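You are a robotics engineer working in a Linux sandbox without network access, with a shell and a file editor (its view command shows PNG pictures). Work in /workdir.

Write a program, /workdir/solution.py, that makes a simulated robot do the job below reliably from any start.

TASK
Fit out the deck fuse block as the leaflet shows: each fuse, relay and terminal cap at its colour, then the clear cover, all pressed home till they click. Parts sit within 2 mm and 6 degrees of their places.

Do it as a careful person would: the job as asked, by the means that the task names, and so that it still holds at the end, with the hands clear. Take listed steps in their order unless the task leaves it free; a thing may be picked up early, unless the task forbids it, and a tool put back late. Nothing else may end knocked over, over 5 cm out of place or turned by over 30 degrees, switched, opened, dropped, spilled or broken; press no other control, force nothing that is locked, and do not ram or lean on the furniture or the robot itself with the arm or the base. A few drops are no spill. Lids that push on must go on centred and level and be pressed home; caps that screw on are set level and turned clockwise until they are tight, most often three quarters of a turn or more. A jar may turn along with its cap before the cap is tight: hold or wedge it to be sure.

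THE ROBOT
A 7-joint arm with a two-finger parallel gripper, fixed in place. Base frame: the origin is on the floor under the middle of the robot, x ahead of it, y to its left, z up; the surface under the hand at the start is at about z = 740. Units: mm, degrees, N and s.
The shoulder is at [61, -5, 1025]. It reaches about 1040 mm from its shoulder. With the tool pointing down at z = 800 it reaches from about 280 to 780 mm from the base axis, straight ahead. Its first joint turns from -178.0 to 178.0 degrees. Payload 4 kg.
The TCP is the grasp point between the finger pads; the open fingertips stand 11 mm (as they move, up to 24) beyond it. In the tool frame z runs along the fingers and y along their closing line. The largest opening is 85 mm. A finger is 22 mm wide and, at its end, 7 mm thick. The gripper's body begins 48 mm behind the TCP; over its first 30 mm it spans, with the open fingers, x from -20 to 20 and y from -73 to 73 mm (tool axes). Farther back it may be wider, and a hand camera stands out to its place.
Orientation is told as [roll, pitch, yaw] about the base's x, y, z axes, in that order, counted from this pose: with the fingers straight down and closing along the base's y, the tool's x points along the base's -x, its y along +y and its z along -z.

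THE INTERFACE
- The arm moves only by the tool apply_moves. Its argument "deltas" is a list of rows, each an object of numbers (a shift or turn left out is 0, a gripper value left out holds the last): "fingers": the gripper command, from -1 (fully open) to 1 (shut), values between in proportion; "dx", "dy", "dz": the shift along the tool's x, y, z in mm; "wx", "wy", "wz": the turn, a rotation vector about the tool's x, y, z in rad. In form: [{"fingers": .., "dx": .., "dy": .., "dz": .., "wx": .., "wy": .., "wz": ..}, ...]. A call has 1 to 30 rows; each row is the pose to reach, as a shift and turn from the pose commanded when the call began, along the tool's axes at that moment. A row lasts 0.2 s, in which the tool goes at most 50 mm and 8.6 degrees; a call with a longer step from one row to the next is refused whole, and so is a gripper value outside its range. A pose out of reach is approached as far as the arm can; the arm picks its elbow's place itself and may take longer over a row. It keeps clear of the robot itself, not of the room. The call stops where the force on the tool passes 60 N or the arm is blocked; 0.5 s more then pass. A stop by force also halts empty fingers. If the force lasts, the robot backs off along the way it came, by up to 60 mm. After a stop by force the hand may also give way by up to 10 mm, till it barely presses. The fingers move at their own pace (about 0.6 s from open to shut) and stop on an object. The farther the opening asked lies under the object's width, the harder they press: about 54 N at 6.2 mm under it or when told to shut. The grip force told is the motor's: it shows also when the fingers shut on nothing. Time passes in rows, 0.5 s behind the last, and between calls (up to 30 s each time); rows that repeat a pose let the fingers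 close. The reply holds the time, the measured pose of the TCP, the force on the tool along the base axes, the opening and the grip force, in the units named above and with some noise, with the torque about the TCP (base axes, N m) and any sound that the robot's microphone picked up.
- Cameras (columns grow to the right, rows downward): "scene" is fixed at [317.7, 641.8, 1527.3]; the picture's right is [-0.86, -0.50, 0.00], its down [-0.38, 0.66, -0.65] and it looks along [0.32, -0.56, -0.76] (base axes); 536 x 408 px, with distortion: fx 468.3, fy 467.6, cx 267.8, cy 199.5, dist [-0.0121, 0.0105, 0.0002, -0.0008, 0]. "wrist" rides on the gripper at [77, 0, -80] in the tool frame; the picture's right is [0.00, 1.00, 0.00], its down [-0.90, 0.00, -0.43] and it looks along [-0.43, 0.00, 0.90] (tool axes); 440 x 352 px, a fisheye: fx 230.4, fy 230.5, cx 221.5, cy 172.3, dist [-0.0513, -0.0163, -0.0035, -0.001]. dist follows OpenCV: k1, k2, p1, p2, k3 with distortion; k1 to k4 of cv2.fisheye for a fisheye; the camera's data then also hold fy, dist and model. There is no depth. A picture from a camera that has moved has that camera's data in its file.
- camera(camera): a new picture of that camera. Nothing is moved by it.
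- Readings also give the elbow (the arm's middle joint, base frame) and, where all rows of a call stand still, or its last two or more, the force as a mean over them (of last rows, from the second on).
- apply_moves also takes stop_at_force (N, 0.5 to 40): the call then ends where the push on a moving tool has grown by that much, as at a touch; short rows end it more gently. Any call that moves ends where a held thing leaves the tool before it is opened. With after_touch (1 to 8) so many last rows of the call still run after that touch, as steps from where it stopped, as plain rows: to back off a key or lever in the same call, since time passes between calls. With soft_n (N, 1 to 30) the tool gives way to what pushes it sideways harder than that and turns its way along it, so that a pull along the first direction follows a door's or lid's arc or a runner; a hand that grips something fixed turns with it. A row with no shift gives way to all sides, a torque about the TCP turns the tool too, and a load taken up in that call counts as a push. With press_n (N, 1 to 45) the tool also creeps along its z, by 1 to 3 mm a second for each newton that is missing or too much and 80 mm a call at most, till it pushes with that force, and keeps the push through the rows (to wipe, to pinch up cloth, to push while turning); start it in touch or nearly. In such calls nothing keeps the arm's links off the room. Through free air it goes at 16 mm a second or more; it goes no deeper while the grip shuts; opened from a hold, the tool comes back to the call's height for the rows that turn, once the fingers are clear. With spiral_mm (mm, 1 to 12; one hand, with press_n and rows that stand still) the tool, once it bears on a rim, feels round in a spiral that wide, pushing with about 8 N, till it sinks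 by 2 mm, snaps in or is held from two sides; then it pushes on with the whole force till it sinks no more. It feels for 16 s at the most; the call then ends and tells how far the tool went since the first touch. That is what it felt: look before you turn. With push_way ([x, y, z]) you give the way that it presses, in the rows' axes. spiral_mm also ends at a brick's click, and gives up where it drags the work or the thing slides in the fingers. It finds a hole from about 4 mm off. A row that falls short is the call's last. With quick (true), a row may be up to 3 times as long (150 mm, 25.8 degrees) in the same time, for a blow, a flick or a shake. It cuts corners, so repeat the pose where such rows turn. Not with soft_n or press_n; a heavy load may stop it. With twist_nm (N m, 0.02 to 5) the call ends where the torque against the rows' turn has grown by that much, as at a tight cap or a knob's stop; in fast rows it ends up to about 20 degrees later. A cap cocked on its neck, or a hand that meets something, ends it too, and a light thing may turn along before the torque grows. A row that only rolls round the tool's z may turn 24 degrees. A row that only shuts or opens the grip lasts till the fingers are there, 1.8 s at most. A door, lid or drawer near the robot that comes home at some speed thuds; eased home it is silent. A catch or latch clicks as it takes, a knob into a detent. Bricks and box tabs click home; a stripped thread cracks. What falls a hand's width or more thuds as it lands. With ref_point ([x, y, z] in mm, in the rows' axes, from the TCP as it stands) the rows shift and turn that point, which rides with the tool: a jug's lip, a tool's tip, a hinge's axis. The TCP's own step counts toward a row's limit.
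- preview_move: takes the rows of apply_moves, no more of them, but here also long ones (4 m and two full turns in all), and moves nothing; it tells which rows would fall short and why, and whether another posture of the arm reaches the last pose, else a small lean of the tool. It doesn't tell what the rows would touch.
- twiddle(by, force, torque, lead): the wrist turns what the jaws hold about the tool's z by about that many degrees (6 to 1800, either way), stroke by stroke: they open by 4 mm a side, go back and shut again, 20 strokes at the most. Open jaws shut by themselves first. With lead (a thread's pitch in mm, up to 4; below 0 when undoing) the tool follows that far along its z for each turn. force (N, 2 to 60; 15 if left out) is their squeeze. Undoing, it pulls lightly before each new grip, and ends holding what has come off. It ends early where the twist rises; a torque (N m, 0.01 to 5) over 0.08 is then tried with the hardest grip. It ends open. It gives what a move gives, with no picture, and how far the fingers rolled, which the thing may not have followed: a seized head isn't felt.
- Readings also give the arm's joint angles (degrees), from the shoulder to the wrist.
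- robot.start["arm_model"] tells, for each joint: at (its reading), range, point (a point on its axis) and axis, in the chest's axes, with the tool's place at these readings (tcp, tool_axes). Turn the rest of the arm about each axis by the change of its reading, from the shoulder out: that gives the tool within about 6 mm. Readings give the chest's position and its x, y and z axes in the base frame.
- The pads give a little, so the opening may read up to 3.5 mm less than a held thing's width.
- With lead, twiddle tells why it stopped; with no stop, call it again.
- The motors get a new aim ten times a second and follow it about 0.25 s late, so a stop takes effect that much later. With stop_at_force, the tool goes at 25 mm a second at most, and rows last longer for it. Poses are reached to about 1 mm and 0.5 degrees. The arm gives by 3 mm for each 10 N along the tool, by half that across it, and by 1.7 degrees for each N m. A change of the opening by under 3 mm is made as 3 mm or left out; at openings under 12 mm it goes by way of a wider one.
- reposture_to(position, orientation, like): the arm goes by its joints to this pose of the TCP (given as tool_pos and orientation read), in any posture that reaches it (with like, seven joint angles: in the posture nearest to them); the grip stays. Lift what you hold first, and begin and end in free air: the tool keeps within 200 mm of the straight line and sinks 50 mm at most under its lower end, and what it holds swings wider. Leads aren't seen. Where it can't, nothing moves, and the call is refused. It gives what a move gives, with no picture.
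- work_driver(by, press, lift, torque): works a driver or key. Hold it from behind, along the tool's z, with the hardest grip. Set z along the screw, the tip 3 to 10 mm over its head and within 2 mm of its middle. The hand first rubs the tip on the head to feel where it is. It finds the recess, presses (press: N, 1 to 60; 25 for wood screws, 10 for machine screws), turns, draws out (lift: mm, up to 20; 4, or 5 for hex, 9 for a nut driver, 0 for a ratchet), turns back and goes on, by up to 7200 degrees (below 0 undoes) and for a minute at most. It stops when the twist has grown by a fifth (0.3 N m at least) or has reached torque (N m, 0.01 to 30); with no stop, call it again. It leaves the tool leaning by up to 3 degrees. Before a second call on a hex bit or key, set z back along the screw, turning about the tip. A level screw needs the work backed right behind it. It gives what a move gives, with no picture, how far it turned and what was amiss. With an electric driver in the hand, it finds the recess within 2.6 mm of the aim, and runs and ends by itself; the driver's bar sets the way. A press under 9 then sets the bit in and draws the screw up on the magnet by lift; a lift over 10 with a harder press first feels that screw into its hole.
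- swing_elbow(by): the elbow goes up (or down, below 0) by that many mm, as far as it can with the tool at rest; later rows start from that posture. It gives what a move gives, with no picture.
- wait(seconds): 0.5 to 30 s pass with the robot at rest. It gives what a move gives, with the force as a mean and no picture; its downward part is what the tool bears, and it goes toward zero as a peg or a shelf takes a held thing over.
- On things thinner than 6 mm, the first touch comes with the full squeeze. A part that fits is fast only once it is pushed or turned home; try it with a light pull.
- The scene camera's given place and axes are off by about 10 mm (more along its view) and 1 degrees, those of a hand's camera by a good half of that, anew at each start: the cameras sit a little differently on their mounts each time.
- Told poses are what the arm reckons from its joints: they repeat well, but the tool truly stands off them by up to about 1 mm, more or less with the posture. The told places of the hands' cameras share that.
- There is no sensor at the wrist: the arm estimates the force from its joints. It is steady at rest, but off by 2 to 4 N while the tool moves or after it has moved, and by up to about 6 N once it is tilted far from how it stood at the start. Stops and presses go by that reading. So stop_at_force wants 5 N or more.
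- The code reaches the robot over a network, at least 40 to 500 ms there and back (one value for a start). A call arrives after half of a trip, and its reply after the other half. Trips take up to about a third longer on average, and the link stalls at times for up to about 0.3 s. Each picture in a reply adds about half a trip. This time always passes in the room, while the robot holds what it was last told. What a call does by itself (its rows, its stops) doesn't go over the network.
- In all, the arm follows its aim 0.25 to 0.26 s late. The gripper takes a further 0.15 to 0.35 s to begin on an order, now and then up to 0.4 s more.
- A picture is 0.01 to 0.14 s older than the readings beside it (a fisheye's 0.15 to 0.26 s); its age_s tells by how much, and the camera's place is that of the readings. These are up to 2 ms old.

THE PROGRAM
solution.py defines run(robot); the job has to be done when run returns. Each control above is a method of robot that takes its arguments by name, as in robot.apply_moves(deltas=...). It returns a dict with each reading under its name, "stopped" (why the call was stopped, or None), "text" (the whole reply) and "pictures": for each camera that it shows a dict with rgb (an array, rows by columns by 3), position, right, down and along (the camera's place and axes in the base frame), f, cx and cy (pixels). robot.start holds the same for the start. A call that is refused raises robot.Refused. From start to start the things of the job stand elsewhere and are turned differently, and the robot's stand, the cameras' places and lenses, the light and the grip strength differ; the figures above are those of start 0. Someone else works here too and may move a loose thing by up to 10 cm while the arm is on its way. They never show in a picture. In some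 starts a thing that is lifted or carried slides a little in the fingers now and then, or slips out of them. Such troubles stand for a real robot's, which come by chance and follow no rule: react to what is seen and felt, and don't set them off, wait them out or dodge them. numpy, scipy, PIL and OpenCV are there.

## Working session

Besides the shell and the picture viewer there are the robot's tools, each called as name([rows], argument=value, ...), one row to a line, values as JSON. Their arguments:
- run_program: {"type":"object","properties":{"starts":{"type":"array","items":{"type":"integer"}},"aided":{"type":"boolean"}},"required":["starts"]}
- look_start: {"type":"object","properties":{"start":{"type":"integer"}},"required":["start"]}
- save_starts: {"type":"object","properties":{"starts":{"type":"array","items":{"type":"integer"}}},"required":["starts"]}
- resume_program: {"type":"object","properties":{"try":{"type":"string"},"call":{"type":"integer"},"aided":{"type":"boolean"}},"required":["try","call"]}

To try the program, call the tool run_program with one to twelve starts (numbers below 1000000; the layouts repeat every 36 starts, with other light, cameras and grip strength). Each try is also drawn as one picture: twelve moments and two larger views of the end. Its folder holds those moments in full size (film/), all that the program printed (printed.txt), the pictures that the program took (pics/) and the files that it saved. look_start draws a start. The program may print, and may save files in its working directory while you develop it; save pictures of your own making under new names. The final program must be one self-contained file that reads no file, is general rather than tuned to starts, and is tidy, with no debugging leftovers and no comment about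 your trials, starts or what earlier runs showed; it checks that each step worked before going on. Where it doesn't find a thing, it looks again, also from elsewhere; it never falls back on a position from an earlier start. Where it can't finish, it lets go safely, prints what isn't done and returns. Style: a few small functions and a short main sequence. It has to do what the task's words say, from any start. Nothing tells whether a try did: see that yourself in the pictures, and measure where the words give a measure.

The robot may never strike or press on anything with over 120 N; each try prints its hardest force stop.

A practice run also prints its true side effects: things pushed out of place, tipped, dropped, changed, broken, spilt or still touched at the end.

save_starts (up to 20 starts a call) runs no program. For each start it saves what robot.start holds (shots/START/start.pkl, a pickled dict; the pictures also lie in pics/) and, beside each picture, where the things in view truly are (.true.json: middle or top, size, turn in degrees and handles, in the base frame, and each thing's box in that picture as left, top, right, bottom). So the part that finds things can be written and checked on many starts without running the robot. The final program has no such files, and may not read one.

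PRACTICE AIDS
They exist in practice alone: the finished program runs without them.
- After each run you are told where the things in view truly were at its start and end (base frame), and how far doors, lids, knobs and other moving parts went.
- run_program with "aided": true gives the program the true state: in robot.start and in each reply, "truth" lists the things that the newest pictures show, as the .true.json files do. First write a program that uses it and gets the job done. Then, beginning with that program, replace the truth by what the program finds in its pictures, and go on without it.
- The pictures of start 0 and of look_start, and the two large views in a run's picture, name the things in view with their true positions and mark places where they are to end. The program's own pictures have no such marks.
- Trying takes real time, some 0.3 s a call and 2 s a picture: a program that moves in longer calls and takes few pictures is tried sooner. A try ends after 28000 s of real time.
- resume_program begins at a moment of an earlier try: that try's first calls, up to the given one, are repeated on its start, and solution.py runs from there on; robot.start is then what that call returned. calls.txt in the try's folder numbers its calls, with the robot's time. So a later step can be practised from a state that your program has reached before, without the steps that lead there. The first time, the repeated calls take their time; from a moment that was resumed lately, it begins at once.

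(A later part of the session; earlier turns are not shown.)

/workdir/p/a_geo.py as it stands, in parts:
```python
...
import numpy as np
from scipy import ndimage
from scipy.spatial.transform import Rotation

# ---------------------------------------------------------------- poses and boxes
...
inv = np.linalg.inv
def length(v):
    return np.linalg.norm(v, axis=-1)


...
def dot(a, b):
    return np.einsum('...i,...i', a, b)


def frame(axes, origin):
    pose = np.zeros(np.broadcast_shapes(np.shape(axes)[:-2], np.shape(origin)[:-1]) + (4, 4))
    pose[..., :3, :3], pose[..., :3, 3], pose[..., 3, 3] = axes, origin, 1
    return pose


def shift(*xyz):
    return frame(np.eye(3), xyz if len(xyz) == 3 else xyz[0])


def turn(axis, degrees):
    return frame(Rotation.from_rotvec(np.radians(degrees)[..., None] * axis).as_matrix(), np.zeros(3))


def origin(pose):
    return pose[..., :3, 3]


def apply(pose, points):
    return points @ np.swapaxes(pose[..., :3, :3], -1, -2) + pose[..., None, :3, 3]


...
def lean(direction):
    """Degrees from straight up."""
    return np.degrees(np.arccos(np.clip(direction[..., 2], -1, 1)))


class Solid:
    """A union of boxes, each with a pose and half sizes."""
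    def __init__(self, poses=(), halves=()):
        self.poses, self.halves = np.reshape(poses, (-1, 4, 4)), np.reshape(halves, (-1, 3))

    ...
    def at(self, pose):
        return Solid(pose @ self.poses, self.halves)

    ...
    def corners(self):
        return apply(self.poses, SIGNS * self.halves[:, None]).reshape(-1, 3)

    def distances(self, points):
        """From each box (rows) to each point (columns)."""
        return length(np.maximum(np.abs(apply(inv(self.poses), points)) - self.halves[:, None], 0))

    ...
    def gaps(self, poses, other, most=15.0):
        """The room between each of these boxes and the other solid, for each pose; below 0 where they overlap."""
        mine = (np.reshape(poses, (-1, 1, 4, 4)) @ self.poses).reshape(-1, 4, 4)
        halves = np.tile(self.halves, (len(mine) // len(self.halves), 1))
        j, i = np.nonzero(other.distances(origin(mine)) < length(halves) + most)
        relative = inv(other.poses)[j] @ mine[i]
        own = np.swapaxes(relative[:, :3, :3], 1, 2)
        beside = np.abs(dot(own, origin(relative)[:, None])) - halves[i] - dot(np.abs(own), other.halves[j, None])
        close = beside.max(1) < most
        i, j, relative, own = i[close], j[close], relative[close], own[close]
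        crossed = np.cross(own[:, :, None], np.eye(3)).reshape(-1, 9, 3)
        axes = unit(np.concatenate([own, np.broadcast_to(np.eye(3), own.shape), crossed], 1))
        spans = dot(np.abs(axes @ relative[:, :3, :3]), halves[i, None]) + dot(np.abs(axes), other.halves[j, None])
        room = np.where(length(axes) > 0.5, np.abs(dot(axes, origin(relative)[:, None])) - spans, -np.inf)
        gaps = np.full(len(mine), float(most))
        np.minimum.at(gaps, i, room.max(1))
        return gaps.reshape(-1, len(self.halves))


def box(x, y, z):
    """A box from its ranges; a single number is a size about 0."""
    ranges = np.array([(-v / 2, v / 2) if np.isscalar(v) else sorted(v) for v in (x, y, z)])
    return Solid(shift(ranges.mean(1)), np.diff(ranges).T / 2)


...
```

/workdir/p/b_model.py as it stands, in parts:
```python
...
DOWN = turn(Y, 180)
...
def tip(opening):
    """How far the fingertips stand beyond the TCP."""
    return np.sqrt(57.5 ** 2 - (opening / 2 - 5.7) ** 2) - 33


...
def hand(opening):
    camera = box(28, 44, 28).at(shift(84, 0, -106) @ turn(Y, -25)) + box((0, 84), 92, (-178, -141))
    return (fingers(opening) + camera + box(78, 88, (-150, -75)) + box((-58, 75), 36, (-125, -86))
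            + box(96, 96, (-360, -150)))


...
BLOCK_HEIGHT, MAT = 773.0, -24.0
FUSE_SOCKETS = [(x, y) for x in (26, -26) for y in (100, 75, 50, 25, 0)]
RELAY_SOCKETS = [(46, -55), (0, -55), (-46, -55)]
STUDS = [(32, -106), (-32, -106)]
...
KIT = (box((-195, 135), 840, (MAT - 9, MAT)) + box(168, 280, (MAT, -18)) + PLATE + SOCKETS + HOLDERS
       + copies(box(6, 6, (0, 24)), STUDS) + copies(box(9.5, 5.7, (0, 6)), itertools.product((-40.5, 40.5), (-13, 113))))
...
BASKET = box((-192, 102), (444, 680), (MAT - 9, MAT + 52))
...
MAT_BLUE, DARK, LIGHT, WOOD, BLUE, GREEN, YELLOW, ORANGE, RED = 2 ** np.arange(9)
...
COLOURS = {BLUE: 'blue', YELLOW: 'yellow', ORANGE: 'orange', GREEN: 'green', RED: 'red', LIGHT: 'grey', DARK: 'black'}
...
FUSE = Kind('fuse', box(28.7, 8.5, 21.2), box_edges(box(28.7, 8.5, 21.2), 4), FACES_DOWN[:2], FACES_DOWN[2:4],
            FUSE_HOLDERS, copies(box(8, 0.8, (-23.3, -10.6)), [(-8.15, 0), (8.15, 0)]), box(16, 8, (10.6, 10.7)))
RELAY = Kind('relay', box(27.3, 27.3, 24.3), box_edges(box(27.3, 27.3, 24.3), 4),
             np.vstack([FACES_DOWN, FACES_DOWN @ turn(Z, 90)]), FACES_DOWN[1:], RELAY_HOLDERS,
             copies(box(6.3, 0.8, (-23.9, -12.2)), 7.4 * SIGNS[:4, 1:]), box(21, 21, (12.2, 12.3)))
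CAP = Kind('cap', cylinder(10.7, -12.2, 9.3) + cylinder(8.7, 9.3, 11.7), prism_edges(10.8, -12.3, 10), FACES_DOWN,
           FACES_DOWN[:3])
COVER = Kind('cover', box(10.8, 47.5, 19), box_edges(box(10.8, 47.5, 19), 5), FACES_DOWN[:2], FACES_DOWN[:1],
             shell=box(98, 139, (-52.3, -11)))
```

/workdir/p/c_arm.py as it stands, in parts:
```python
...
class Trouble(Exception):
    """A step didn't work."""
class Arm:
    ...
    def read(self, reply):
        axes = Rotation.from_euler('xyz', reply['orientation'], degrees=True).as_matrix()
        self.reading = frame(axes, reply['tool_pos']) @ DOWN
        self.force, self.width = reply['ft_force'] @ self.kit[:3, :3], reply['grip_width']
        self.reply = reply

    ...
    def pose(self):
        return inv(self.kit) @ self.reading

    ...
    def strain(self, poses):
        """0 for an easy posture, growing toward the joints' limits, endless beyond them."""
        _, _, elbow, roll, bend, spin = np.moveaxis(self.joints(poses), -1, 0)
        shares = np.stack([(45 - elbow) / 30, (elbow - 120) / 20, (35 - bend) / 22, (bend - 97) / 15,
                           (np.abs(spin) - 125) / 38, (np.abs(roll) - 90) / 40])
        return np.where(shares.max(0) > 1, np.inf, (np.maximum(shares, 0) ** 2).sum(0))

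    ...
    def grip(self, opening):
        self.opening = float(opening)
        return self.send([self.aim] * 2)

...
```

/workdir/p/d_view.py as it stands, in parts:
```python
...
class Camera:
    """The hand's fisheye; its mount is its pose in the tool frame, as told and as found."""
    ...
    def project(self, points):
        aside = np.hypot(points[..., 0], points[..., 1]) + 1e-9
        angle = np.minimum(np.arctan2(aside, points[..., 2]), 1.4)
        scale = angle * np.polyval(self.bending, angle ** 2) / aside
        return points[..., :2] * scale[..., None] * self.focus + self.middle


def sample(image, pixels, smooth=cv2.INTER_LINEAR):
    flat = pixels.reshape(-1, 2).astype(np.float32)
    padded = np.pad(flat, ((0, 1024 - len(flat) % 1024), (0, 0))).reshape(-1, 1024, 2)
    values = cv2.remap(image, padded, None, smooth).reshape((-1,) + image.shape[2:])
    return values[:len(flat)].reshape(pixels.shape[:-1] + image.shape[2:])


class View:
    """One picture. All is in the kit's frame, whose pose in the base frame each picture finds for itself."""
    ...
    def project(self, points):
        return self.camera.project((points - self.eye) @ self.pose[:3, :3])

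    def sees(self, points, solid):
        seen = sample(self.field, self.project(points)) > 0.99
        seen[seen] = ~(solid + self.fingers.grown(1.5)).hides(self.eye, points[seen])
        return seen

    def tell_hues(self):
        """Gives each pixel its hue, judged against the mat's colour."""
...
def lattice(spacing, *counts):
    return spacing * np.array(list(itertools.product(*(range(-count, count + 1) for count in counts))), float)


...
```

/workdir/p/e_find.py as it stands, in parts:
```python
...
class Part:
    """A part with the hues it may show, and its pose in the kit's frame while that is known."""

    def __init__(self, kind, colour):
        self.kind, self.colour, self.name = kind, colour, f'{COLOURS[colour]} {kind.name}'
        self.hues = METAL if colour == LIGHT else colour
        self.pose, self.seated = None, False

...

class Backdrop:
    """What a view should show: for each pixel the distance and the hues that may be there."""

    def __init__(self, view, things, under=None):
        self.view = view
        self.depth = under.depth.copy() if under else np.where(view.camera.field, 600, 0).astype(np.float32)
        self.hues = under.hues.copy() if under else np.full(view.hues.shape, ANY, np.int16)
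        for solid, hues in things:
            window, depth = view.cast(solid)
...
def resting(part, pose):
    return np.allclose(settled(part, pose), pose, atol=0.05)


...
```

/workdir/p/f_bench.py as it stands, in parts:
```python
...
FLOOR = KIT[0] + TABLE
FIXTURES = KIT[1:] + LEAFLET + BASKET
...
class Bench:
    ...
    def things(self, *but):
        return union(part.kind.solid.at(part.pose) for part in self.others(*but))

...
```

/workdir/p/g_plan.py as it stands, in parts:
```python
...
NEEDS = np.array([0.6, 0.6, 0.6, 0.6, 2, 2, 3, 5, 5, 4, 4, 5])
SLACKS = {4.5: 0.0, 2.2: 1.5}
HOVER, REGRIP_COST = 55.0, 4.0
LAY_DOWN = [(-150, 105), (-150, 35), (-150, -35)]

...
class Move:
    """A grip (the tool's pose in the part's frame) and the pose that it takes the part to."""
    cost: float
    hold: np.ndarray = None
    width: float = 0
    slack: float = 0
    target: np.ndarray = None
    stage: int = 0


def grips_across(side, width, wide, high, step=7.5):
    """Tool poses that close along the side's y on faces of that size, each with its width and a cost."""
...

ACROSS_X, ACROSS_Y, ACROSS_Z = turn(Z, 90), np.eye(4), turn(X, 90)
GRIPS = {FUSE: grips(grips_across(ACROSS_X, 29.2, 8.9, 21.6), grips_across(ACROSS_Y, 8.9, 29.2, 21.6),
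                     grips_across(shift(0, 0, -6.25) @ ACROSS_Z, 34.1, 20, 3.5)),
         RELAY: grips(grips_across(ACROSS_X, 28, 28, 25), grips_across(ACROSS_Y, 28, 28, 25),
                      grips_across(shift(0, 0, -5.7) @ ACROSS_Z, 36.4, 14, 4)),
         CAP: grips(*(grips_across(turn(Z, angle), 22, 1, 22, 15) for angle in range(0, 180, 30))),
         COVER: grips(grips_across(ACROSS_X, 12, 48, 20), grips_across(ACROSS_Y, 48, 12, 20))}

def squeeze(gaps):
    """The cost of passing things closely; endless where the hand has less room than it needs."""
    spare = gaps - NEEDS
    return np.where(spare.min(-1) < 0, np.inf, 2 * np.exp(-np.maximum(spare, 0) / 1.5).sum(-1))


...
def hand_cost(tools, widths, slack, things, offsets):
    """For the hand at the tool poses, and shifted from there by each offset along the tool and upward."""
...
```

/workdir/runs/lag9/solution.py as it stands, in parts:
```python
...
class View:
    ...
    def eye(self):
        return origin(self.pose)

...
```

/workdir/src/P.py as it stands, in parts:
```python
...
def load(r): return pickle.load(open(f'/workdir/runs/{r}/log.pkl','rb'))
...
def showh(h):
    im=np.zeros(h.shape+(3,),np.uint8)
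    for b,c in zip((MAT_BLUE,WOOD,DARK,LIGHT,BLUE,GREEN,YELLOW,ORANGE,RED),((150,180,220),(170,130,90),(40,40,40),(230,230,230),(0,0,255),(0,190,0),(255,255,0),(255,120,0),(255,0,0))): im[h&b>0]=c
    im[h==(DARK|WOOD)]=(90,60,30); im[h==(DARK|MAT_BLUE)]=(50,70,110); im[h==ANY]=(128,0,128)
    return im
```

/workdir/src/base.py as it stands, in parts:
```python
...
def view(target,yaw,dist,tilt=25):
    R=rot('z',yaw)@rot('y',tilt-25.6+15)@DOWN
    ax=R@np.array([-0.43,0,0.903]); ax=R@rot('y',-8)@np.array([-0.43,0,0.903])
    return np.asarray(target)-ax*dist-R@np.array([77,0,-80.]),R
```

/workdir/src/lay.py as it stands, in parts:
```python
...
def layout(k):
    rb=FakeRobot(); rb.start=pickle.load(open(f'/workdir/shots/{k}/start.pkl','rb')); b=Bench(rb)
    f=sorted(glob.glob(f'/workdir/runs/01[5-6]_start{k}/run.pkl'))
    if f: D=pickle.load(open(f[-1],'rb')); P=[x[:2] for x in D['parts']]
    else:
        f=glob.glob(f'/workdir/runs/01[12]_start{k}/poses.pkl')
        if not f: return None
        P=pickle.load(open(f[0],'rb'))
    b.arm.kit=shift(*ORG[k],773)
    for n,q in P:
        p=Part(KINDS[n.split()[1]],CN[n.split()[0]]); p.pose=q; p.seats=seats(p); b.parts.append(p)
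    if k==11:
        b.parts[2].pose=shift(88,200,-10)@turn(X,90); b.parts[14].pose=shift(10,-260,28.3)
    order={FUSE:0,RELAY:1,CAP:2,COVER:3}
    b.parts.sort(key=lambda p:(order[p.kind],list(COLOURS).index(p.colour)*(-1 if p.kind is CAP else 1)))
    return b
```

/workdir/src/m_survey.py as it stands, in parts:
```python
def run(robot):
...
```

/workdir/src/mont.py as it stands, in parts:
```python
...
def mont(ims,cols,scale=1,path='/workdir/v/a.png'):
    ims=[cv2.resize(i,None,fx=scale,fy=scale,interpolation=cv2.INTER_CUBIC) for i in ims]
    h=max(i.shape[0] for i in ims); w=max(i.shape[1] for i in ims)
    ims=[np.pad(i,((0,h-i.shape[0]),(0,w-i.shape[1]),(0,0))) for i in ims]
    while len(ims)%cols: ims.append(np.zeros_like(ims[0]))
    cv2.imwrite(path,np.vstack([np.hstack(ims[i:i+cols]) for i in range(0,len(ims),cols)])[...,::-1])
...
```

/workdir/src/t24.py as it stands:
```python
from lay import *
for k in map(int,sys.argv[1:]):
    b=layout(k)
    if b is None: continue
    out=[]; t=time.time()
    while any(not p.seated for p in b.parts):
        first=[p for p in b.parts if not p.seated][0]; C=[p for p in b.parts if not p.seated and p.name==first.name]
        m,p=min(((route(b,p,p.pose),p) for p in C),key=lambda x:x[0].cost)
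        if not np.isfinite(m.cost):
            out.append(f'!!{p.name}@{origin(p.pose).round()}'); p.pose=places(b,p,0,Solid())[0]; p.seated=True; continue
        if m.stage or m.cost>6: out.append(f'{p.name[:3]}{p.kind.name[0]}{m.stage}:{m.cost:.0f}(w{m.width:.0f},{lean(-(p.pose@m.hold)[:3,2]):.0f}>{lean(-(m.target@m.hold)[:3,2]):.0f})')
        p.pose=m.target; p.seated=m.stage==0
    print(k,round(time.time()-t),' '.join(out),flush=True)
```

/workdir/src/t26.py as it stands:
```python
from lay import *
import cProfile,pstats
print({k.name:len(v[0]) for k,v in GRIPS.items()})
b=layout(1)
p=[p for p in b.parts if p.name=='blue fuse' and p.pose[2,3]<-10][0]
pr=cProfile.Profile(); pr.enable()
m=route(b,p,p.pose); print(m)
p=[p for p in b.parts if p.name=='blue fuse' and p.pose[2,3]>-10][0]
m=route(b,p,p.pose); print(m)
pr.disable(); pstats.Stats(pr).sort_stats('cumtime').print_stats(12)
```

```bash
cd /workdir; python - <<'E'
s=open('p/a_geo.py').read()
old=s[s.index("        j, i = np.nonzero(other.distances(origin(mine))"):s.index("        own = np.swapaxes(relative")]
new='''        j, i = np.nonzero(cdist(origin(other.poses), origin(mine)) < length(other.halves)[:, None] + length(halves) + most)
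        relative = inv(other.poses)[j] @ mine[i]
'''
s=s.replace(old,new).replace("from scipy.spatial.transform","from scipy.spatial.distance import cdist\nfrom scipy.spatial.transform")
s=s.replace("    return np.linalg.norm(v, axis=-1)","    return np.sqrt(dot(v, v))")
open('p/a_geo.py','w').write(s)
s=open('p/g_plan.py').read()
s=s[:s.index("def squeeze")]+'''def hand_cost(tools, widths, slack, things):
    """The cost of passing things closely; endless where the hand has less room than it needs."""
    costs = np.zeros(len(tools))
    for width in np.unique(widths):
        mine = widths == width
        spare = hand(width + 2 * slack).gaps(tools[mine], things, 10) - NEEDS
        free = (spare > 0).all(1) & (hand(width).gaps(tools[mine], FLOOR, 6) > NEEDS).all(1)
        costs[mine] = np.where(free, 2 * np.exp(-np.abs(spare) / 1.5).sum(1), np.inf)
    return costs


def posture_cost(arm, part, poses, holds, widths, most_slant):
    """The cost of the arm's posture for each pair of a pose of the part and a grip."""
    tools = poses[:, None] @ holds
    slant = lean(-tools[..., :3, 2])
    lowest = tools[..., 2, 3] + tip(widths) * tools[..., 2, 2] - 11 * np.abs(tools[..., 2, 0]) - widths / 2 * np.abs(tools[..., 2, 1])
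    sound = (slant < most_slant) & (lowest > apply(poses, part.kind.body.corners())[..., 2].min(1)[:, None] + 0.4)
    costs = np.where(sound, 2.5 * (slant / most_slant) ** 2, np.inf)
    if sound.any():
        costs[sound] += 3 * np.maximum(arm.strain(tools[sound]), arm.strain(shift(0, 0, 20) @ tools[sound] @ shift(0, 0, -HOVER)))
    return costs


def best_move(arm, part, pose, targets, onward, things, most_slant, limit):
    """The cheapest grip that takes the part from the pose to one of the targets, which have their onward costs."""
    holds, widths, costs = GRIPS[part.kind]
    costs = costs + posture_cost(arm, part, pose[None], holds, widths, 58)[0]
    holds, widths, costs = (column[costs < limit] for column in (holds, widths, costs))
    totals = costs + onward[:, None] + posture_cost(arm, part, targets, holds, widths, most_slant)
    slacks, best = np.zeros(len(holds)), Move(limit)
    while totals.size and totals.min() < best.cost:
        t, g = np.unravel_index(np.argsort(totals, None)[:min(200, np.sum(totals < best.cost))], totals.shape)
        new = np.unique(g[slacks[g] == 0])
        if len(new):
            taking = np.array([cost + hand_cost(pose @ holds[new], widths[new], slack, things) for slack, cost in SLACKS.items()])
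            totals[:, new] += taking.min(0)
            slacks[new] = np.array(list(SLACKS))[taking.argmin(0)]
            continue
        full = totals[t, g] + hand_cost(targets[t] @ holds[g], widths[g], RELEASE, things)
        totals[t, g], i = np.inf, np.argmin(full)
        if full[i] < best.cost:
            best = Move(full[i], holds[g[i]], widths[g[i]], slacks[g[i]], targets[t[i]])
    return best


def places(bench, part, stage, things):
    """Free places for the part: its seats at stage 0, holders at stage 1, and then spots on the mat."""
    if stage == 0:
        taken = [origin(other.pose) for other in bench.parts if other.seated]
        return np.array([seat for seat in part.seats if all(length(origin(seat) - spot) > 15 for spot in taken)])
    poses = part.kind.holders if stage == 1 else np.array(
        [shift(x, y, 0) @ turn(Z, yaw) @ rest for x, y in LAY_DOWN for yaw in (0, 90, 180, 270) for rest in part.kind.rests])
    if stage > 1:
        poses = poses[np.abs(poses[:, 0, 2]) < 0.5]
    return poses[part.kind.solid.gaps(poses, things).min(1) > (3 if stage == 1 else 12)] if len(poses) else poses


def route(bench, part, pose, stages=range(3), without=()):
    """The first move of the cheapest way to a seat, by way of holders and the mat where the grip must change."""
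    loose, best = bench.things(part, *without), Move(WORST)
    for stage in stages:
        if best.cost < 3 + REGRIP_COST * stage:
            break
        targets = places(bench, part, stage, loose)
        onward = np.array([REGRIP_COST + route(bench, part, target, range(stage), without).cost if stage == 1 else 12.0 * stage
                           for target in targets])
        yaws = np.arange(0, 360, 360 if stage > 1 else 30 if part.kind is CAP else 180)
        targets, onward = (targets[:, None] @ turn(Z, yaws)).reshape(-1, 4, 4), np.repeat(onward, len(yaws))
        move = best_move(bench.arm, part, pose, targets, onward, FIXTURES + loose, 58 if stage else 36, best.cost)
        if move.cost < best.cost:
            best, move.stage = move, stage
    return best
'''
s=s.replace("HOVER, REGRIP_COST = 55.0, 4.0","HOVER, RELEASE, REGRIP_COST, WORST = 55.0, 3.0, 4.0, 45.0")
open('p/g_plan.py','w').write(s)
E
cd src; OMP_NUM_THREADS=1 python t26.py | cut -c1-170
```

```text
{'fuse': 27120, 'relay': 28732, 'cap': 29472, 'cover': 17664}
Move(cost=np.float64(15.70905158236618), hold=array([[ 0.  ,  1.  , -0.  ,  0.  ],
       [ 0.61, -0.  , -0.79, 21.9 ],
       [-0.79, -0.  , -0.61, 13.03],
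       [ 0.  ,  0.  ,  0.  ,  1.  ]]), width=np.float64(29.2), slack=np.float64(4.5), target=array([[  -1. ,   -0. ,    0. , -115. ],
       [   0. ,   -1. ,    0. ,  191. ],
       [   0. ,    0. ,    1. ,    0.3],
       [   0. ,    0. ,    0. ,    1. ]]), stage=1)
Move(cost=np.float64(1.3789356265088522), hold=array([[ 1.  ,  0.  ,  0.  , -0.  ],
       [ 0.  , -1.  ,  0.  ,  0.  ],
       [ 0.  ,  0.  , -1.  , 21.49],
       [ 0.  ,  0.  ,  0.  ,  1.  ]]), width=np.float64(8.9), slack=np.float64(4.5), target=array([[  1. ,   0. ,   0. , -26. ],
       [  0. ,   1. ,   0. ,  25. ],
       [  0. ,   0. ,   1. ,  24.1],
       [  0. ,   0. ,   0. ,   1. ]]), stage=0)
         284314 function calls (284232 primitive calls) in 0.354 seconds

   Ordered by: cumulative time
   List reduced from 219 to 12 due to restriction <12>

   ncalls  tottime  percall  cumtime  percall filename:lineno(function)
      4/2    0.000    0.000    0.353    0.176 /workdir/p/g_plan.py:105(route)
        6    0.003    0.000    0.349    0.058 /workdir/p/g_plan.py:71(best_move)
       70    0.005    0.000    0.278    0.004 /workdir/p/g_plan.py:48(hand_cost)
      226    0.002    0.000    0.140    0.001 /workdir/p/b_model.py:32(hand)
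      228    0.040    0.000    0.132    0.001 /workdir/p/a_geo.py:110(gaps)
     2712    0.014    0.000    0.100    0.000 /workdir/p/a_geo.py:129(box)
      226    0.001    0.000    0.076    0.000 /workdir/p/b_model.py:12(fingers)
      230    0.000    0.000    0.066    0.000 /workdir/p/a_geo.py:135(union)
      230    0.001    0.000    0.063    0.000 {built-in method builtins.sum}
       12    0.021    0.002    0.060    0.005 /workdir/p/g_plan.py:59(posture_cost)
     1582    0.002    0.000    0.051    0.000 /workdir/p/b_model.py:15(<genexpr>)
       22    0.002    0.000    0.037    0.002 /workdir/p/c_arm.py:55(strain)
```

```bash
cd /workdir/src; sed -i 's/if not np.isfinite(m.cost):/if m.hold is None:/' t24.py; (OMP_NUM_THREADS=1 python t24.py 0 1 2 3 4 5 6 7 8 9 10 11 12 > o1.txt &  OMP_NUM_THREADS=1 python t24.py 13 14 15 16 17 18 20 23 29 31 33 34 35 > o2.txt; wait); cat o1.txt o2.txt
```

```text
Still running in the background as job /tmp/bash_jobs.1000/9dcb3342fc0b (pid 3969).
```

```bash
cd /workdir/src; kill -- -$(cat /tmp/bash_jobs.1000/9dcb3342fc0b/pid); cat o1.txt o2.txt
```

```text
0 8 yelf2:27(w34,0>0) yelf1:15(w29,37>52) oraf1:15(w29,45>45) gref2:26(w29,8>8) gref1:14(w29,45>45) blar1:13(w28,38>52) blar2:32(w28,15>15) blar1:11(w28,45>45)
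1 4 bluf1:15(w29,38>52) !!yellow fuse@[-82. 281. -19.] blar1:10(w28,52>38) blar2:27(w36,0>0) blar1:10(w28,45>45)
2 6 bluf1:18(w29,37>52) yelf2:27(w34,0>0) yelf1:14(w29,45>45) blar2:26(w28,22>23) blar1:10(w28,45>45) blar2:27(w36,0>0) blar1:10(w28,45>45)
3 6 bluf2:27(w34,0>0) bluf1:13(w29,45>45) yelf2:26(w29,0>0) yelf1:15(w29,38>52) gref2:27(w34,0>0) gref1:15(w29,38>52) blar2:28(w36,23>23) blar1:10(w28,45>45)
4 9 bluf2:26(w29,0>0) bluf1:13(w29,45>45) yelf2:27(w34,0>0) yelf1:14(w29,45>45) yelf2:28(w34,0>0) yelf1:14(w29,45>45) gref1:14(w29,45>45) blar1:12(w28,38>52) blar2:26(w28,15>15) blar1:10(w28,45>45)
5 5 bluf2:27(w34,0>0) bluf1:13(w29,45>45) redf2:27(w34,0>0) redf1:14(w29,45>45) grer2:25(w28,0>0) grer1:10(w28,45>45)
6 15 bluf2:28(w29,0>0) bluf1:14(w29,37>52) yelf1:18(w29,45>45) yelf2:29(w29,18>15) yelf1:14(w29,45>45) oraf2:35(w34,0>0) oraf1:15(w29,37>52) gref2:26(w29,18>0) gref1:13(w29,45>45) gref2:27(w34,0>0) gref1:15(w29,37>52) !!red fuse@[-142.  197.  -11.] blar2:27(w28,0>0) blar1:10(w28,45>45)
7 7 bluf1:16(w29,45>45) redf2:27(w34,0>0) redf1:14(w29,45>45) grer1:14(w28,37>52) blar2:25(w28,7>8) blar1:10(w28,45>45) blar2:27(w36,0>0) blar1:10(w28,45>45)
8 9 bluf1:17(w29,37>52) yelf2:26(w29,0>0) yelf1:14(w29,45>45) !!yellow fuse@[-82. 358. -19.] gref2:27(w34,0>0) gref1:14(w29,45>45) blar2:29(w36,7>8) blar1:10(w28,45>45)
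9 9 bluf2:28(w34,0>0) bluf1:13(w29,45>45) yelf2:28(w29,0>0) yelf1:14(w29,45>45) gref2:27(w29,0>0) gref1:13(w29,45>45) gref2:30(w29,33>22) gref1:14(w29,45>45) blar2:25(w28,7>8) blar1:10(w28,45>45)
10 8 bluf1:13(w29,45>45) bluf2:27(w34,0>0) bluf1:13(w29,45>45) yelf2:27(w34,0>0) yelf1:14(w29,45>45) redf2:27(w34,0>0) redf1:14(w29,45>45) blar2:28(w36,7>8) blar1:10(w28,45>45)
11 11 bluf1:16(w29,53>38) yelf1:17(w29,38>52) !!yellow fuse@[-86. 429. -23.] gref1:14(w29,45>45) redf2:28(w29,13>8) redf1:14(w29,45>45) blar2:28(w36,0>0) blar1:10(w28,45>45) blar2:25(w28,7>8) blar1:10(w28,45>45)
12 9 bluf1:14(w29,37>52) yelf2:26(w29,0>0) yelf1:14(w29,45>45) yelf2:26(w29,0>0) yelf1:14(w29,45>45) redf2:27(w29,0>0) redf1:14(w29,45>45) blar2:25(w28,0>0) blar1:10(w28,45>45)
13 15 bluf2:26(w29,0>0) bluf1:14(w29,45>45) bluf2:30(w34,0>0) bluf1:13(w29,45>45) yelf2:27(w34,0>0) yelf1:14(w29,45>45) redf2:26(w29,0>0) redf1:14(w29,45>45) redf2:27(w34,0>0) redf1:14(w29,45>45) blar2:25(w28,7>8) blar1:10(w28,45>45) blar2:25(w28,0>0) blar1:10(w28,38>52)
14 11 bluf2:27(w34,0>0) bluf1:13(w29,45>45) yelf2:26(w29,0>0) yelf1:14(w29,45>45) yelf2:27(w34,0>0) yelf1:15(w29,45>45) !!orange fuse@[-142.  277.  -19.] gref2:27(w34,0>0) gref1:15(w29,45>45) redf0:6(w29,21>23) blar1:19(w28,38>52) blar2:26(w28,15>15) blar1:12(w28,45>45)
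15 14 !!blue fuse@[-145.  208.  -19.] yelf1:14(w29,45>45) yelf1:15(w29,45>45) oraf2:27(w34,0>0) oraf1:14(w29,45>45) gref1:18(w29,37>52) gref2:26(w29,0>0) gref1:14(w29,45>45) !!red fuse@[-83. 203. -19.] blar2:25(w28,8>8) blar1:10(w28,45>45)
16 14 bluf2:31(w34,0>0) bluf1:13(w29,45>45) yelf1:15(w29,38>52) yelf2:30(w29,0>0) yelf1:15(w29,38>52) gref1:15(w29,38>52) gref2:28(w34,0>0) gref1:15(w29,37>52) redf2:28(w29,0>0) redf1:14(w29,45>45) grer1:21(w28,52>38) blar1:12(w28,38>52)
17 14 yelf2:27(w34,0>0) yelf1:14(w29,45>45) yelf2:27(w29,0>0) yelf1:14(w29,45>45) !!orange fuse@[-75. 280. -19.] gref2:26(w29,0>0) gref1:13(w29,45>45) gref2:27(w34,0>0) gref1:16(w29,38>52) grer1:17(w28,45>45) blar2:25(w28,7>8) blar1:10(w28,45>45) blar2:27(w36,7>8) blar1:13(w28,37>52)
18 10 bluf2:27(w34,0>0) bluf1:13(w29,45>45) yelf2:26(w29,0>0) yelf1:14(w29,45>45) yelf2:26(w29,0>0) yelf1:14(w29,45>45) oraf2:31(w34,0>0) oraf1:14(w29,45>45) blar1:15(w28,38>52) blar2:25(w28,7>8) blar1:10(w28,45>45)
20 10 bluf2:27(w34,0>0) bluf1:13(w29,45>45) yelf2:27(w34,0>0) yelf1:14(w29,45>45) gref1:18(w29,37>52) redf2:32(w29,28>0) redf1:14(w29,45>45) blar1:15(w28,37>52)
23 11 bluf0:6(w29,14>30) bluf1:14(w29,37>52) yelf2:28(w34,0>0) yelf1:14(w29,45>45) !!yellow fuse@[-41. 410. -19.] gref2:27(w34,0>0) gref1:13(w29,45>45) gref2:28(w34,7>8) gref1:15(w29,45>45) grer2:29(w36,15>15) grer1:12(w28,45>45) blar2:31(w36,23>23) blar1:12(w28,45>45)
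29 12 bluf1:12(w29,10>52) yelf1:20(w29,45>45) yelf2:26(w29,0>0) yelf1:15(w29,37>52) gref2:26(w29,0>0) gref1:13(w29,45>45) gref2:27(w34,0>0) gref1:15(w29,37>52) grer2:30(w36,7>8) grer1:12(w28,38>52) blar2:25(w28,7>8) blar1:10(w28,45>45) blar2:26(w28,15>15) blar1:11(w28,45>45)
```

```bash
cd /workdir/src; cat > top.py <<'E'
from lay import *
RGB={BLUE:(0,60,255),YELLOW:(230,210,0),ORANGE:(255,120,0),GREEN:(0,170,0),RED:(230,0,0),LIGHT:(170,170,170),DARK:(30,30,30)}
def top(b,c,half=55,s=3,extra=()):
    im=np.full((2*half*s,2*half*s,3),255,np.uint8)
    def px(P): return ((np.c_[-(P[:,1]-c[1]),-(P[:,0]-c[0])]+half)*s).round().astype(np.int32)
    def dr(S,col,fill=True):
        for i in range(len(S.poses)):
            h=cv2.convexHull(px(S[i].corners()))
            cv2.fillConvexPoly(im,h,col) if fill else cv2.polylines(im,[h],True,col,1)
    dr(KIT[0],(200,215,240)); dr(KIT[1:],(190,160,120)); dr(BASKET,(150,150,150))
    for p in sorted(b.parts,key=lambda p:p.pose[2,3]):
        dr(p.kind.pins.at(p.pose),(90,90,90)); dr(p.kind.body.at(p.pose),RGB[p.colour])
    for S,col in extra: dr(S,col,False)
    return im
if __name__=='__main__':
    C=[(1,-82,281),(6,-142,197),(8,-82,358),(11,-86,429),(14,-142,277),(15,-145,208),(15,-83,203),(17,-75,280),(23,-41,410),(31,150,179),(33,-77,319),(33,-150,419)]
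    mont([top(layout(k),(x,y)) for k,x,y in C],4)
E
OMP_NUM_THREADS=1 python top.py
```

```text
(no output)
```

View /workdir/v/a.png

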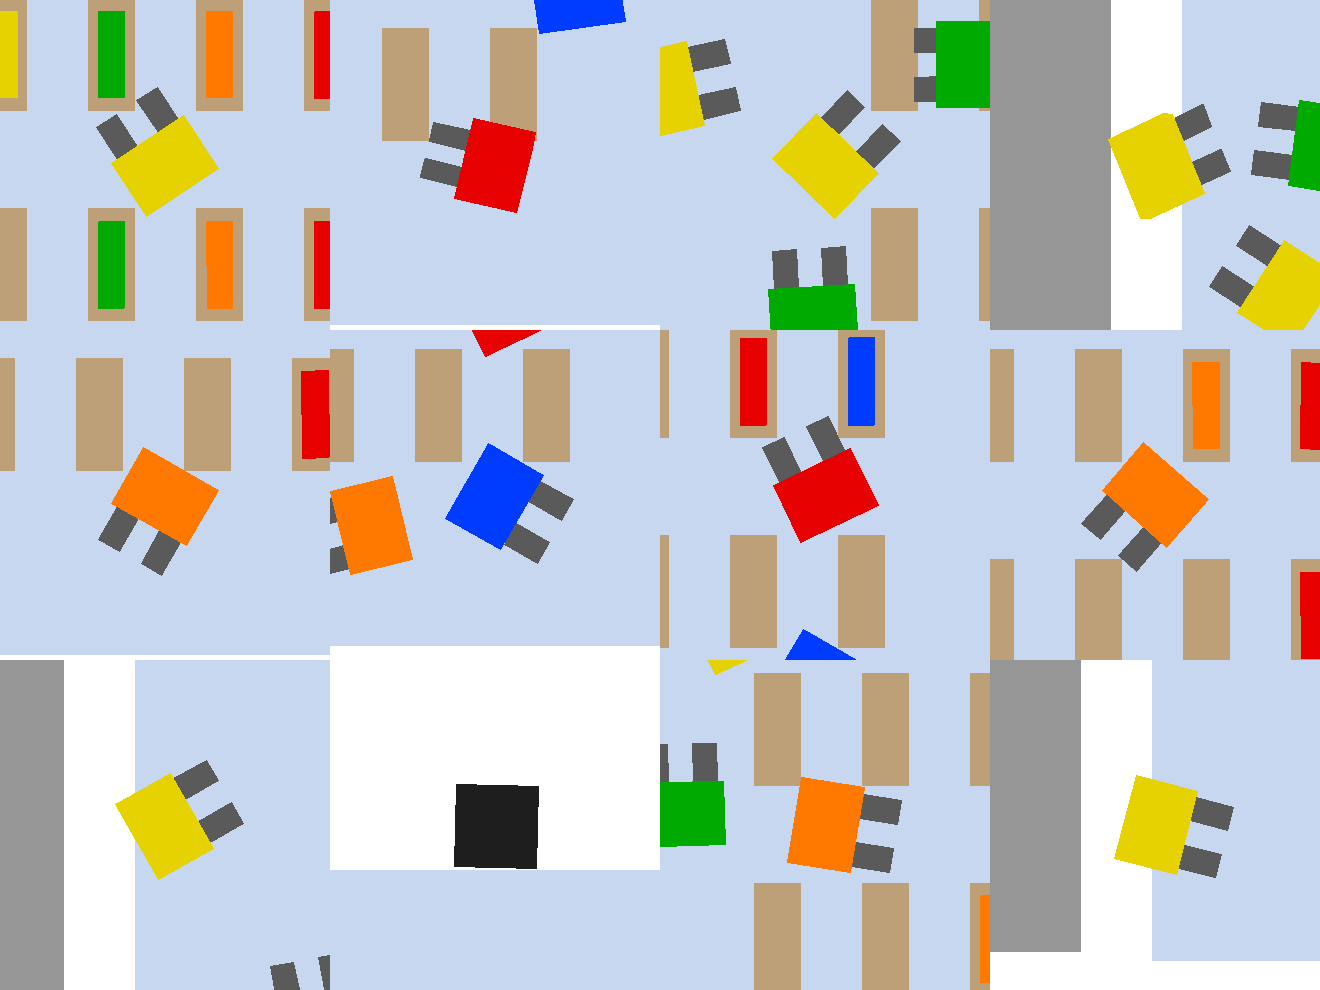

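```bash
cd /workdir/src
cat > t27.py <<'E'
from lay import *
D=pickle.load(open('/workdir/runs/015_start4/run.pkl','rb')); L=D['log']
cam=Camera(L[0]['pic'],L[0]['tool']); cam.mount=D['mount']
ims=[]
for l in (L[1],L[2]):
    v=View(cam,l['pic'],l['kit'],l['width']); v.tell_hues()
    g=np.stack(np.meshgrid(np.arange(140,-140,-.5),np.arange(90,-90,-.5)),-1)[...,::-1]; g=np.dstack([g,0*g[...,0]])
    px=v.project(g); ims+=[sample(v.rgb,px).astype(np.uint8),showh(sample(v.hues,px,0))]
mont(ims,2)
E
OMP_NUM_THREADS=1 python t27.py
```

```text
(no output)
```

View /workdir/v/a.png

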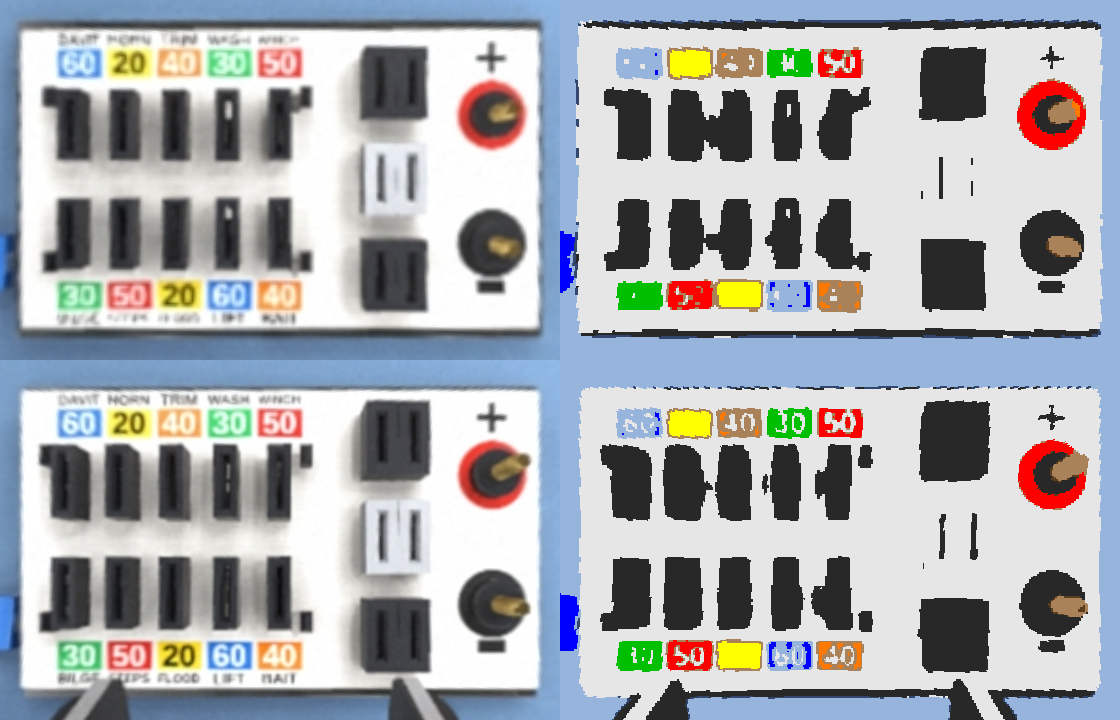

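```bash
cd /workdir; python - <<'E'
s=open('p/a_geo.py').read()
s=s.replace("from scipy import ndimage\n","from scipy import ndimage\nfrom scipy.optimize import linear_sum_assignment\n")
open('p/a_geo.py','w').write(s)

s=open('p/b_model.py').read()
s+='''
# For each kind, in the leaflet's order: its colours, its seats, and the spots where the block shows their colours.
STEPS = [(FUSE, np.repeat([BLUE, YELLOW, ORANGE, GREEN, RED], 2), [(x, y, 24.1) for x, y in FUSE_SOCKETS],
          [(x / 26 * 58, y, 0.5) for x, y in FUSE_SOCKETS]),
         (RELAY, [LIGHT, DARK, DARK], [(x, y, 25.8) for x, y in RELAY_SOCKETS], [(x, y, 14) for x, y in RELAY_SOCKETS]),
         (CAP, [DARK, RED], [(x, y, 18.5) for x, y in STUDS], [(x * 1.45, y, 0.5) for x, y in STUDS]),
         (COVER, [DARK], [(0, 50, 52.3)], [(0, 50, 0.5)])]
'''
open('p/b_model.py','w').write(s)

s=open('p/e_find.py').read()
s=s.replace('''    def __init__(self, kind, colour):
        self.kind, self.colour, self.name = kind, colour, f'{COLOURS[colour]} {kind.name}'
''','''    def __init__(self, kind, colour, seats=()):
        self.kind, self.colour, self.seats = kind, colour, seats
        self.name = 'clear cover' if kind is COVER else f'{COLOURS[colour]} {kind.name}'
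''')
s=s.replace('''class Backdrop:''','''def list_parts(views):
    """The parts in the leaflet's order, each with the seats that are marked with its colour."""
    parts, pale = [], {BLUE: MAT_BLUE, ORANGE: WOOD}
    for kind, colours, seats, marks in STEPS:
        patches = np.array(marks)[:, None] + lattice(2, 2, 4, 0)
        seen = np.hstack([sample(view.hues, view.project(patches), cv2.INTER_NEAREST) * view.sees(patches, KIT) for view in views])
        votes = np.transpose([np.sum(seen & (colour | pale.get(colour, 0)) > 0, 1) for colour in colours])
        marked = np.array(colours)[linear_sum_assignment(votes, maximize=True)[1]]
        parts += [Part(kind, colour, shift(np.array(seats)[marked == colour])) for colour in colours]
    return parts


class Backdrop:''')
open('p/e_find.py','w').write(s)

s=open('p/g_plan.py').read()
s=s.replace("LAY_DOWN = [(-150, 105), (-150, 35), (-150, -35)]","LAY_DOWN = np.array([(-145, y) for y in range(110, -390, -70)])")
s=s.replace('''grips_across(ACROSS_Y, 8.9, 29.2, 21.6),
                     grips_across(shift(0, 0, -6.25) @ ACROSS_Z, 34.1, 20, 3.5)),''','''grips_across(ACROSS_Y, 8.9, 29.2, 21.6)),''')
s=s.replace('''grips_across(ACROSS_Y, 28, 28, 25),
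                      grips_across(shift(0, 0, -5.7) @ ACROSS_Z, 36.4, 14, 4)),''','''grips_across(ACROSS_Y, 28, 28, 25)),''')
s=s.replace("ACROSS_X, ACROSS_Y, ACROSS_Z = turn(Z, 90), np.eye(4), turn(X, 90)","ACROSS_X, ACROSS_Y = turn(Z, 90), np.eye(4)")
s=s.replace("    stage: int = 0\n","    stage: int = 0\n    square: bool = True\n")
s=s.replace('''def hand_cost(''','''def skew_grips(part, pose):
    """Grips from above that close in any level direction, on whatever stands out that way."""
    holds, widths, costs = [], [], []
    bottom = part.kind.body.at(pose).corners()[:, 2].min()
    for heading in turn(Z, np.arange(0, 360, 10)):
        x, y, z = apply(inv(heading) @ pose, (part.kind.body + part.kind.pins).corners()).T
        ends = y > y.max() - 1, y < y.min() + 1
        touches, highest = [x[end].mean() for end in ends], min(z[end].max() for end in ends)
        for aside, slant, rise in itertools.product(range(-8, 9, 4), range(-20, 21, 10), (1.3, 3, 7, 12)):
            height = bottom + rise + 11 * np.sin(np.radians(abs(slant)))
            holds.append(heading @ shift(np.mean(touches) + aside, (y.max() + y.min()) / 2, height) @ turn(Y, slant) @ DOWN
                         @ shift(0, 0, -tip(np.ptp(y))))
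            widths.append(round(np.ptp(y)))
            costs.append(4 + (np.ptp(touches) / 10) ** 2 + (aside / 4) ** 2 + 2 * max(height + 4 - highest, 0))
    return inv(pose) @ np.array(holds), np.array(widths), np.array(costs)


def hand_cost(''')
s=s[:s.index("def best_move")]+'''def best_move(arm, part, pose, choices, targets, onward, things, most_slant, limit):
    """The cheapest of the grips that takes the part from the pose to one of the targets, with its onward cost."""
    holds, widths, costs = choices
    costs = costs + posture_cost(arm, part, pose[None], holds, widths, 58)[0]
    holds, widths, costs = (column[costs < limit] for column in (holds, widths, costs))
    totals = costs + onward[:, None] + posture_cost(arm, part, targets, holds, widths, most_slant)
    slacks, best = np.zeros(len(holds)), Move(limit)
    while totals.size and totals.min() < best.cost:
        t, g = np.unravel_index(np.argsort(totals, None)[:min(200, np.sum(totals < best.cost))], totals.shape)
        new = np.unique(g[slacks[g] == 0])
        if len(new):
            taking = np.array([cost + hand_cost(pose @ holds[new], widths[new], slack, things) for slack, cost in SLACKS.items()])
            totals[:, new] += taking.min(0)
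            slacks[new] = np.array(list(SLACKS))[taking.argmin(0)]
            continue
        full = totals[t, g] + hand_cost(targets[t] @ holds[g], widths[g], RELEASE, things)
        totals[t, g], i = np.inf, np.argmin(full)
        if full[i] < best.cost:
            best = Move(full[i], holds[g[i]], widths[g[i]], slacks[g[i]], targets[t[i]])
    return best


def on_mat(part, poses, things):
    """The poses set down on the first free spots of the mat, with their tops toward either end of the board."""
    poses = turn(Z, -np.degrees(np.arctan2(poses[:, 1, 2], poses[:, 0, 2]))) @ frame(poses[:, :3, :3], np.zeros(3))
    poses[:, 2, 3] = MAT - apply(poses, part.kind.solid.corners())[..., 2].min(1)
    poses = np.vstack([turn(Z, 90) @ poses, turn(Z, 270) @ poses])
    spots = [shift(x, y, 0) @ poses for x, y in LAY_DOWN]
    return np.reshape([spot for spot in spots if part.kind.solid.gaps(spot, things, 25).min() > 20][:2], (-1, 4, 4))


def laid_out(part, pose):
    """Whether the part already lies as on_mat would lay it."""
    return resting(part, pose) and length(LAY_DOWN - origin(pose)[:2]).min() < 10 and abs(pose[1, 2]) > 0.94


def options(bench, part, pose, stage, things):
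    """Grips, targets and onward costs: the part's seats at stage 0, holders at stage 1, then spots on the mat."""
    if stage == 0:
        taken = [origin(other.pose) for other in bench.parts if other.seated]
        targets = [seat for seat in part.seats if all(length(origin(seat) - spot) > 15 for spot in taken)]
        onward = np.zeros(len(targets))
    elif stage == 1:
        targets = [holder for holder in part.kind.holders if part.kind.solid.gaps(holder, things).min() > 3]
        onward = [REGRIP_COST + route(bench, part, holder, [0], things).cost for holder in targets]
    else:
        targets = on_mat(part, part.kind.rests if stage == 2 else pose[None], things)
        onward = 20 - 12 * np.round(targets[:, 2, 2])
    yaws = np.arange(0, 360, 360 if stage > 1 else 30 if part.kind is CAP else 180)
    targets = (np.reshape(targets, (-1, 1, 4, 4)) @ turn(Z, yaws)).reshape(-1, 4, 4)
    return skew_grips(part, pose) if stage == 3 else GRIPS[part.kind], targets, np.repeat(onward, len(yaws))


def route(bench, part, pose, stages, things, keep_free=Solid()):
    """The first move of the cheapest way to a seat, by way of holders and the mat where the grip must change."""
    best = Move(WORST)
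    for stage in stages:
        if best.cost > (0, 7, 24, 27)[stage] and not (stage > 1 and laid_out(part, pose)):
            move = best_move(bench.arm, part, pose, *options(bench, part, pose, stage, things + keep_free),
                             FIXTURES + things, 58 if stage else 36, best.cost)
            if move.hold is not None:
                best, move.stage = move, stage
    return best


def plan(bench, wanted):
    """The next part to take, and its move: one of the wanted parts, or else one that is in their way."""
    move, part = min(((route(bench, part, part.pose, range(4), bench.things(part)), part) for part in wanted),
                     key=lambda pair: pair[0].cost)
    if move.hold is not None:
        return part, move
    others = sorted((other for other in bench.others(part) if not other.seated),
                    key=lambda other: length(origin(other.pose) - origin(part.pose)))
    for away in [[other] for other in others] + [others[:count] for count in (2, 3, 4)]:
        if route(bench, part, part.pose, range(4), bench.things(part, *away)).hold is not None:
            for other in away:
                keep_free = box(110, 110, 60).at(shift(origin(part.pose))) + other.kind.solid.at(other.pose)
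                move = route(bench, other, other.pose, range(1, 4), bench.things(other), keep_free)
                if move.hold is not None:
                    return other, move
    raise Trouble(f'there is no room to take the {part.name}')
'''
s=s.replace("    square: bool = True\n","").replace("4.0, 45.0","4.0, 55.0")
open('p/g_plan.py','w').write(s)
E
cd src; sed -i 's/p=Part(KINDS\[n.split()\[1\]\],CN\[n.split()\[0\]\])/p=Part(KINDS[n.split()[1]],CN.get(n.split()[0],DARK))/' lay.py
cat > t24.py <<'E'
from lay import *
for k in map(int,sys.argv[1:]):
    b=layout(k)
    if b is None: continue
    out=[]; t=time.time()
    for n in range(60):
        if all(p.seated for p in b.parts): break
        first=[p for p in b.parts if not p.seated][0]; C=[p for p in b.parts if not p.seated and p.name==first.name]
        try: p,m=plan(b,C)
        except Trouble:
            p=C[0]; out.append(f'!!{p.name}@{origin(p.pose).round()}'); p.pose=options(b,p,p.pose,0,Solid())[1][0]; p.seated=True; continue
        if m.stage>1 or m.cost>6+12*m.stage or p not in C: out.append(('*' if p not in C else '')+f'{p.name[:3]}{p.kind.name[0]}{m.stage}:{m.cost:.0f}(w{m.width:.0f},{lean(-(p.pose@m.hold)[:3,2]):.0f})')
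        p.pose=m.target; p.seated=m.stage==0
    print(k,n,round(time.time()-t),' '.join(out),flush=True)
E
(OMP_NUM_THREADS=1 timeout 500 python t24.py 0 1 2 3 4 5 6 7 8 9 10 11 12 > o1.txt 2>&1 &  OMP_NUM_THREADS=1 timeout 500 python t24.py 13 14 15 16 17 18 20 23 29 31 33 34 35 > o2.txt 2>&1; wait); cat o1.txt o2.txt
```

```text
0 24 10 yelf3:26(w34,0) gref2:22(w29,8) blar3:25(w43,20)
1 22 8 yelf3:29(w41,0) blar2:25(w28,0)
2 23 6 bluf1:18(w29,37) yelf3:26(w35,0) blar2:22(w28,22) blar2:25(w28,0)
3 24 7 bluf3:26(w34,0) yelf2:22(w29,0) gref2:27(w29,8) blar3:25(w43,0)
4 26 14 bluf2:22(w29,0) yelf2:25(w29,0) yelf3:31(w39,0) blar2:22(w28,15)
5 22 5 bluf2:24(w29,0) redf2:24(w29,0) grer2:21(w28,0)
6 59 55 bluf2:24(w29,0) yelf1:18(w29,45) yelf2:25(w29,18) oraf3:26(w43,0) gref2:22(w29,18) gref3:26(w43,0) redf3:27(w41,0) redf3:25(w34,0) redf3:25(w34,0) redf3:25(w34,0) redf3:25(w34,0) redf3:25(w34,0) redf3:25(w34,0) redf3:25(w34,0) redf3:25(w34,0) redf3:25(w34,0) redf3:25(w34,0) redf3:25(w34,0) redf3:25(w34,0) redf3:25(w34,0) redf3:25(w34,0) redf3:25(w34,0) redf3:25(w34,0) redf3:25(w34,0) redf3:25(w34,0) redf3:25(w34,0) redf3:25(w34,0) redf3:25(w34,0) redf3:25(w34,0) redf3:25(w34,0) redf3:25(w34,0) redf3:25(w34,0) redf3:25(w34,0) redf3:25(w34,0) redf3:25(w34,0) redf3:25(w34,0) redf3:25(w34,0) redf3:25(w34,0) redf3:25(w34,0) redf3:25(w34,0) redf3:25(w34,0) redf3:25(w34,0) redf3:25(w34,0) redf3:25(w34,0) redf3:25(w34,0) redf3:25(w34,0)
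7 24 7 redf3:26(w43,0) blar2:21(w28,7) blar2:25(w28,0)
8 25 12 yelf2:22(w29,0) yelf3:27(w43,0) gref3:26(w43,0) blar3:25(w43,10)
9 26 9 bluf2:25(w29,0) yelf2:24(w29,8) gref2:23(w29,0) gref2:26(w29,33) blar2:21(w28,7)
10 25 11 bluf3:26(w35,0) yelf3:26(w43,0) redf3:29(w41,0) blar2:27(w28,7)
11 27 15 yelf3:35(w38,0) yelf2:22(w29,15) redf2:24(w29,13) blar3:26(w43,10)
12 25 8 yelf2:22(w29,0) yelf2:22(w29,0) redf2:23(w29,0) blar2:21(w28,0)
13 30 20 bluf2:22(w29,0) bluf3:30(w43,0) yelf3:26(w43,0) redf2:22(w29,0) redf3:26(w34,0) blar2:21(w28,7) blar2:21(w28,0)
14 29 15 bluf3:26(w43,0) yelf2:22(w29,0) yelf3:27(w42,0) oraf3:29(w42,0) gref2:24(w29,0) redf0:6(w29,21) blar1:19(w28,38) blar2:22(w28,15)
15 29 20 bluf3:32(w43,0) oraf3:27(w43,0) gref2:22(w29,0) redf3:31(w39,0) blar2:21(w28,8)
16 28 16 bluf3:27(w43,0) yelf2:26(w29,0) gref3:27(w42,0) redf2:24(w29,0) grer1:21(w28,52)
17 31 18 yelf2:23(w29,0) yelf3:26(w43,0) oraf3:27(w42,0) gref2:22(w29,0) gref2:24(w29,8) blar2:21(w28,7) blar2:26(w28,15)
18 27 11 bluf3:26(w35,0) yelf2:22(w29,0) yelf2:22(w29,0) oraf3:28(w43,0) blar2:21(w28,7)
20 25 11 bluf2:23(w29,0) yelf3:27(w43,0) redf3:27(w40,0) redf2:26(w29,30)
23 29 16 bluf0:6(w29,14) yelf3:27(w34,0) yelf3:29(w43,0) gref3:26(w34,0) gref3:29(w43,0) grer3:26(w36,20) blar3:27(w43,20)
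29 30 11 yelf1:20(w29,45) yelf2:22(w29,0) gref2:22(w29,0) gref2:24(w29,0) grer2:26(w28,0) blar2:21(w28,7) blar2:22(w28,15)
31 28 12 bluf3:31(w36,0) yelf2:22(w29,0) redf2:22(w29,0) blar2:22(w28,7) blar2:36(w28,22) blar2:26(w28,53)
33 31 18 yelf2:22(w29,0) yelf2:23(w29,0) oraf3:31(w38,0) gref2:23(w29,0) gref3:26(w43,0) redf0:6(w29,25) grer2:21(w28,7) blar2:21(w28,0)
34 30 19 yelf3:26(w43,0) gref2:22(w29,0) gref2:24(w29,0) redf3:29(w41,0) blar2:22(w28,15) blar2:22(w28,0)
35 24 8 bluf3:26(w43,0) oraf2:23(w29,8) blar2:25(w28,0)
```

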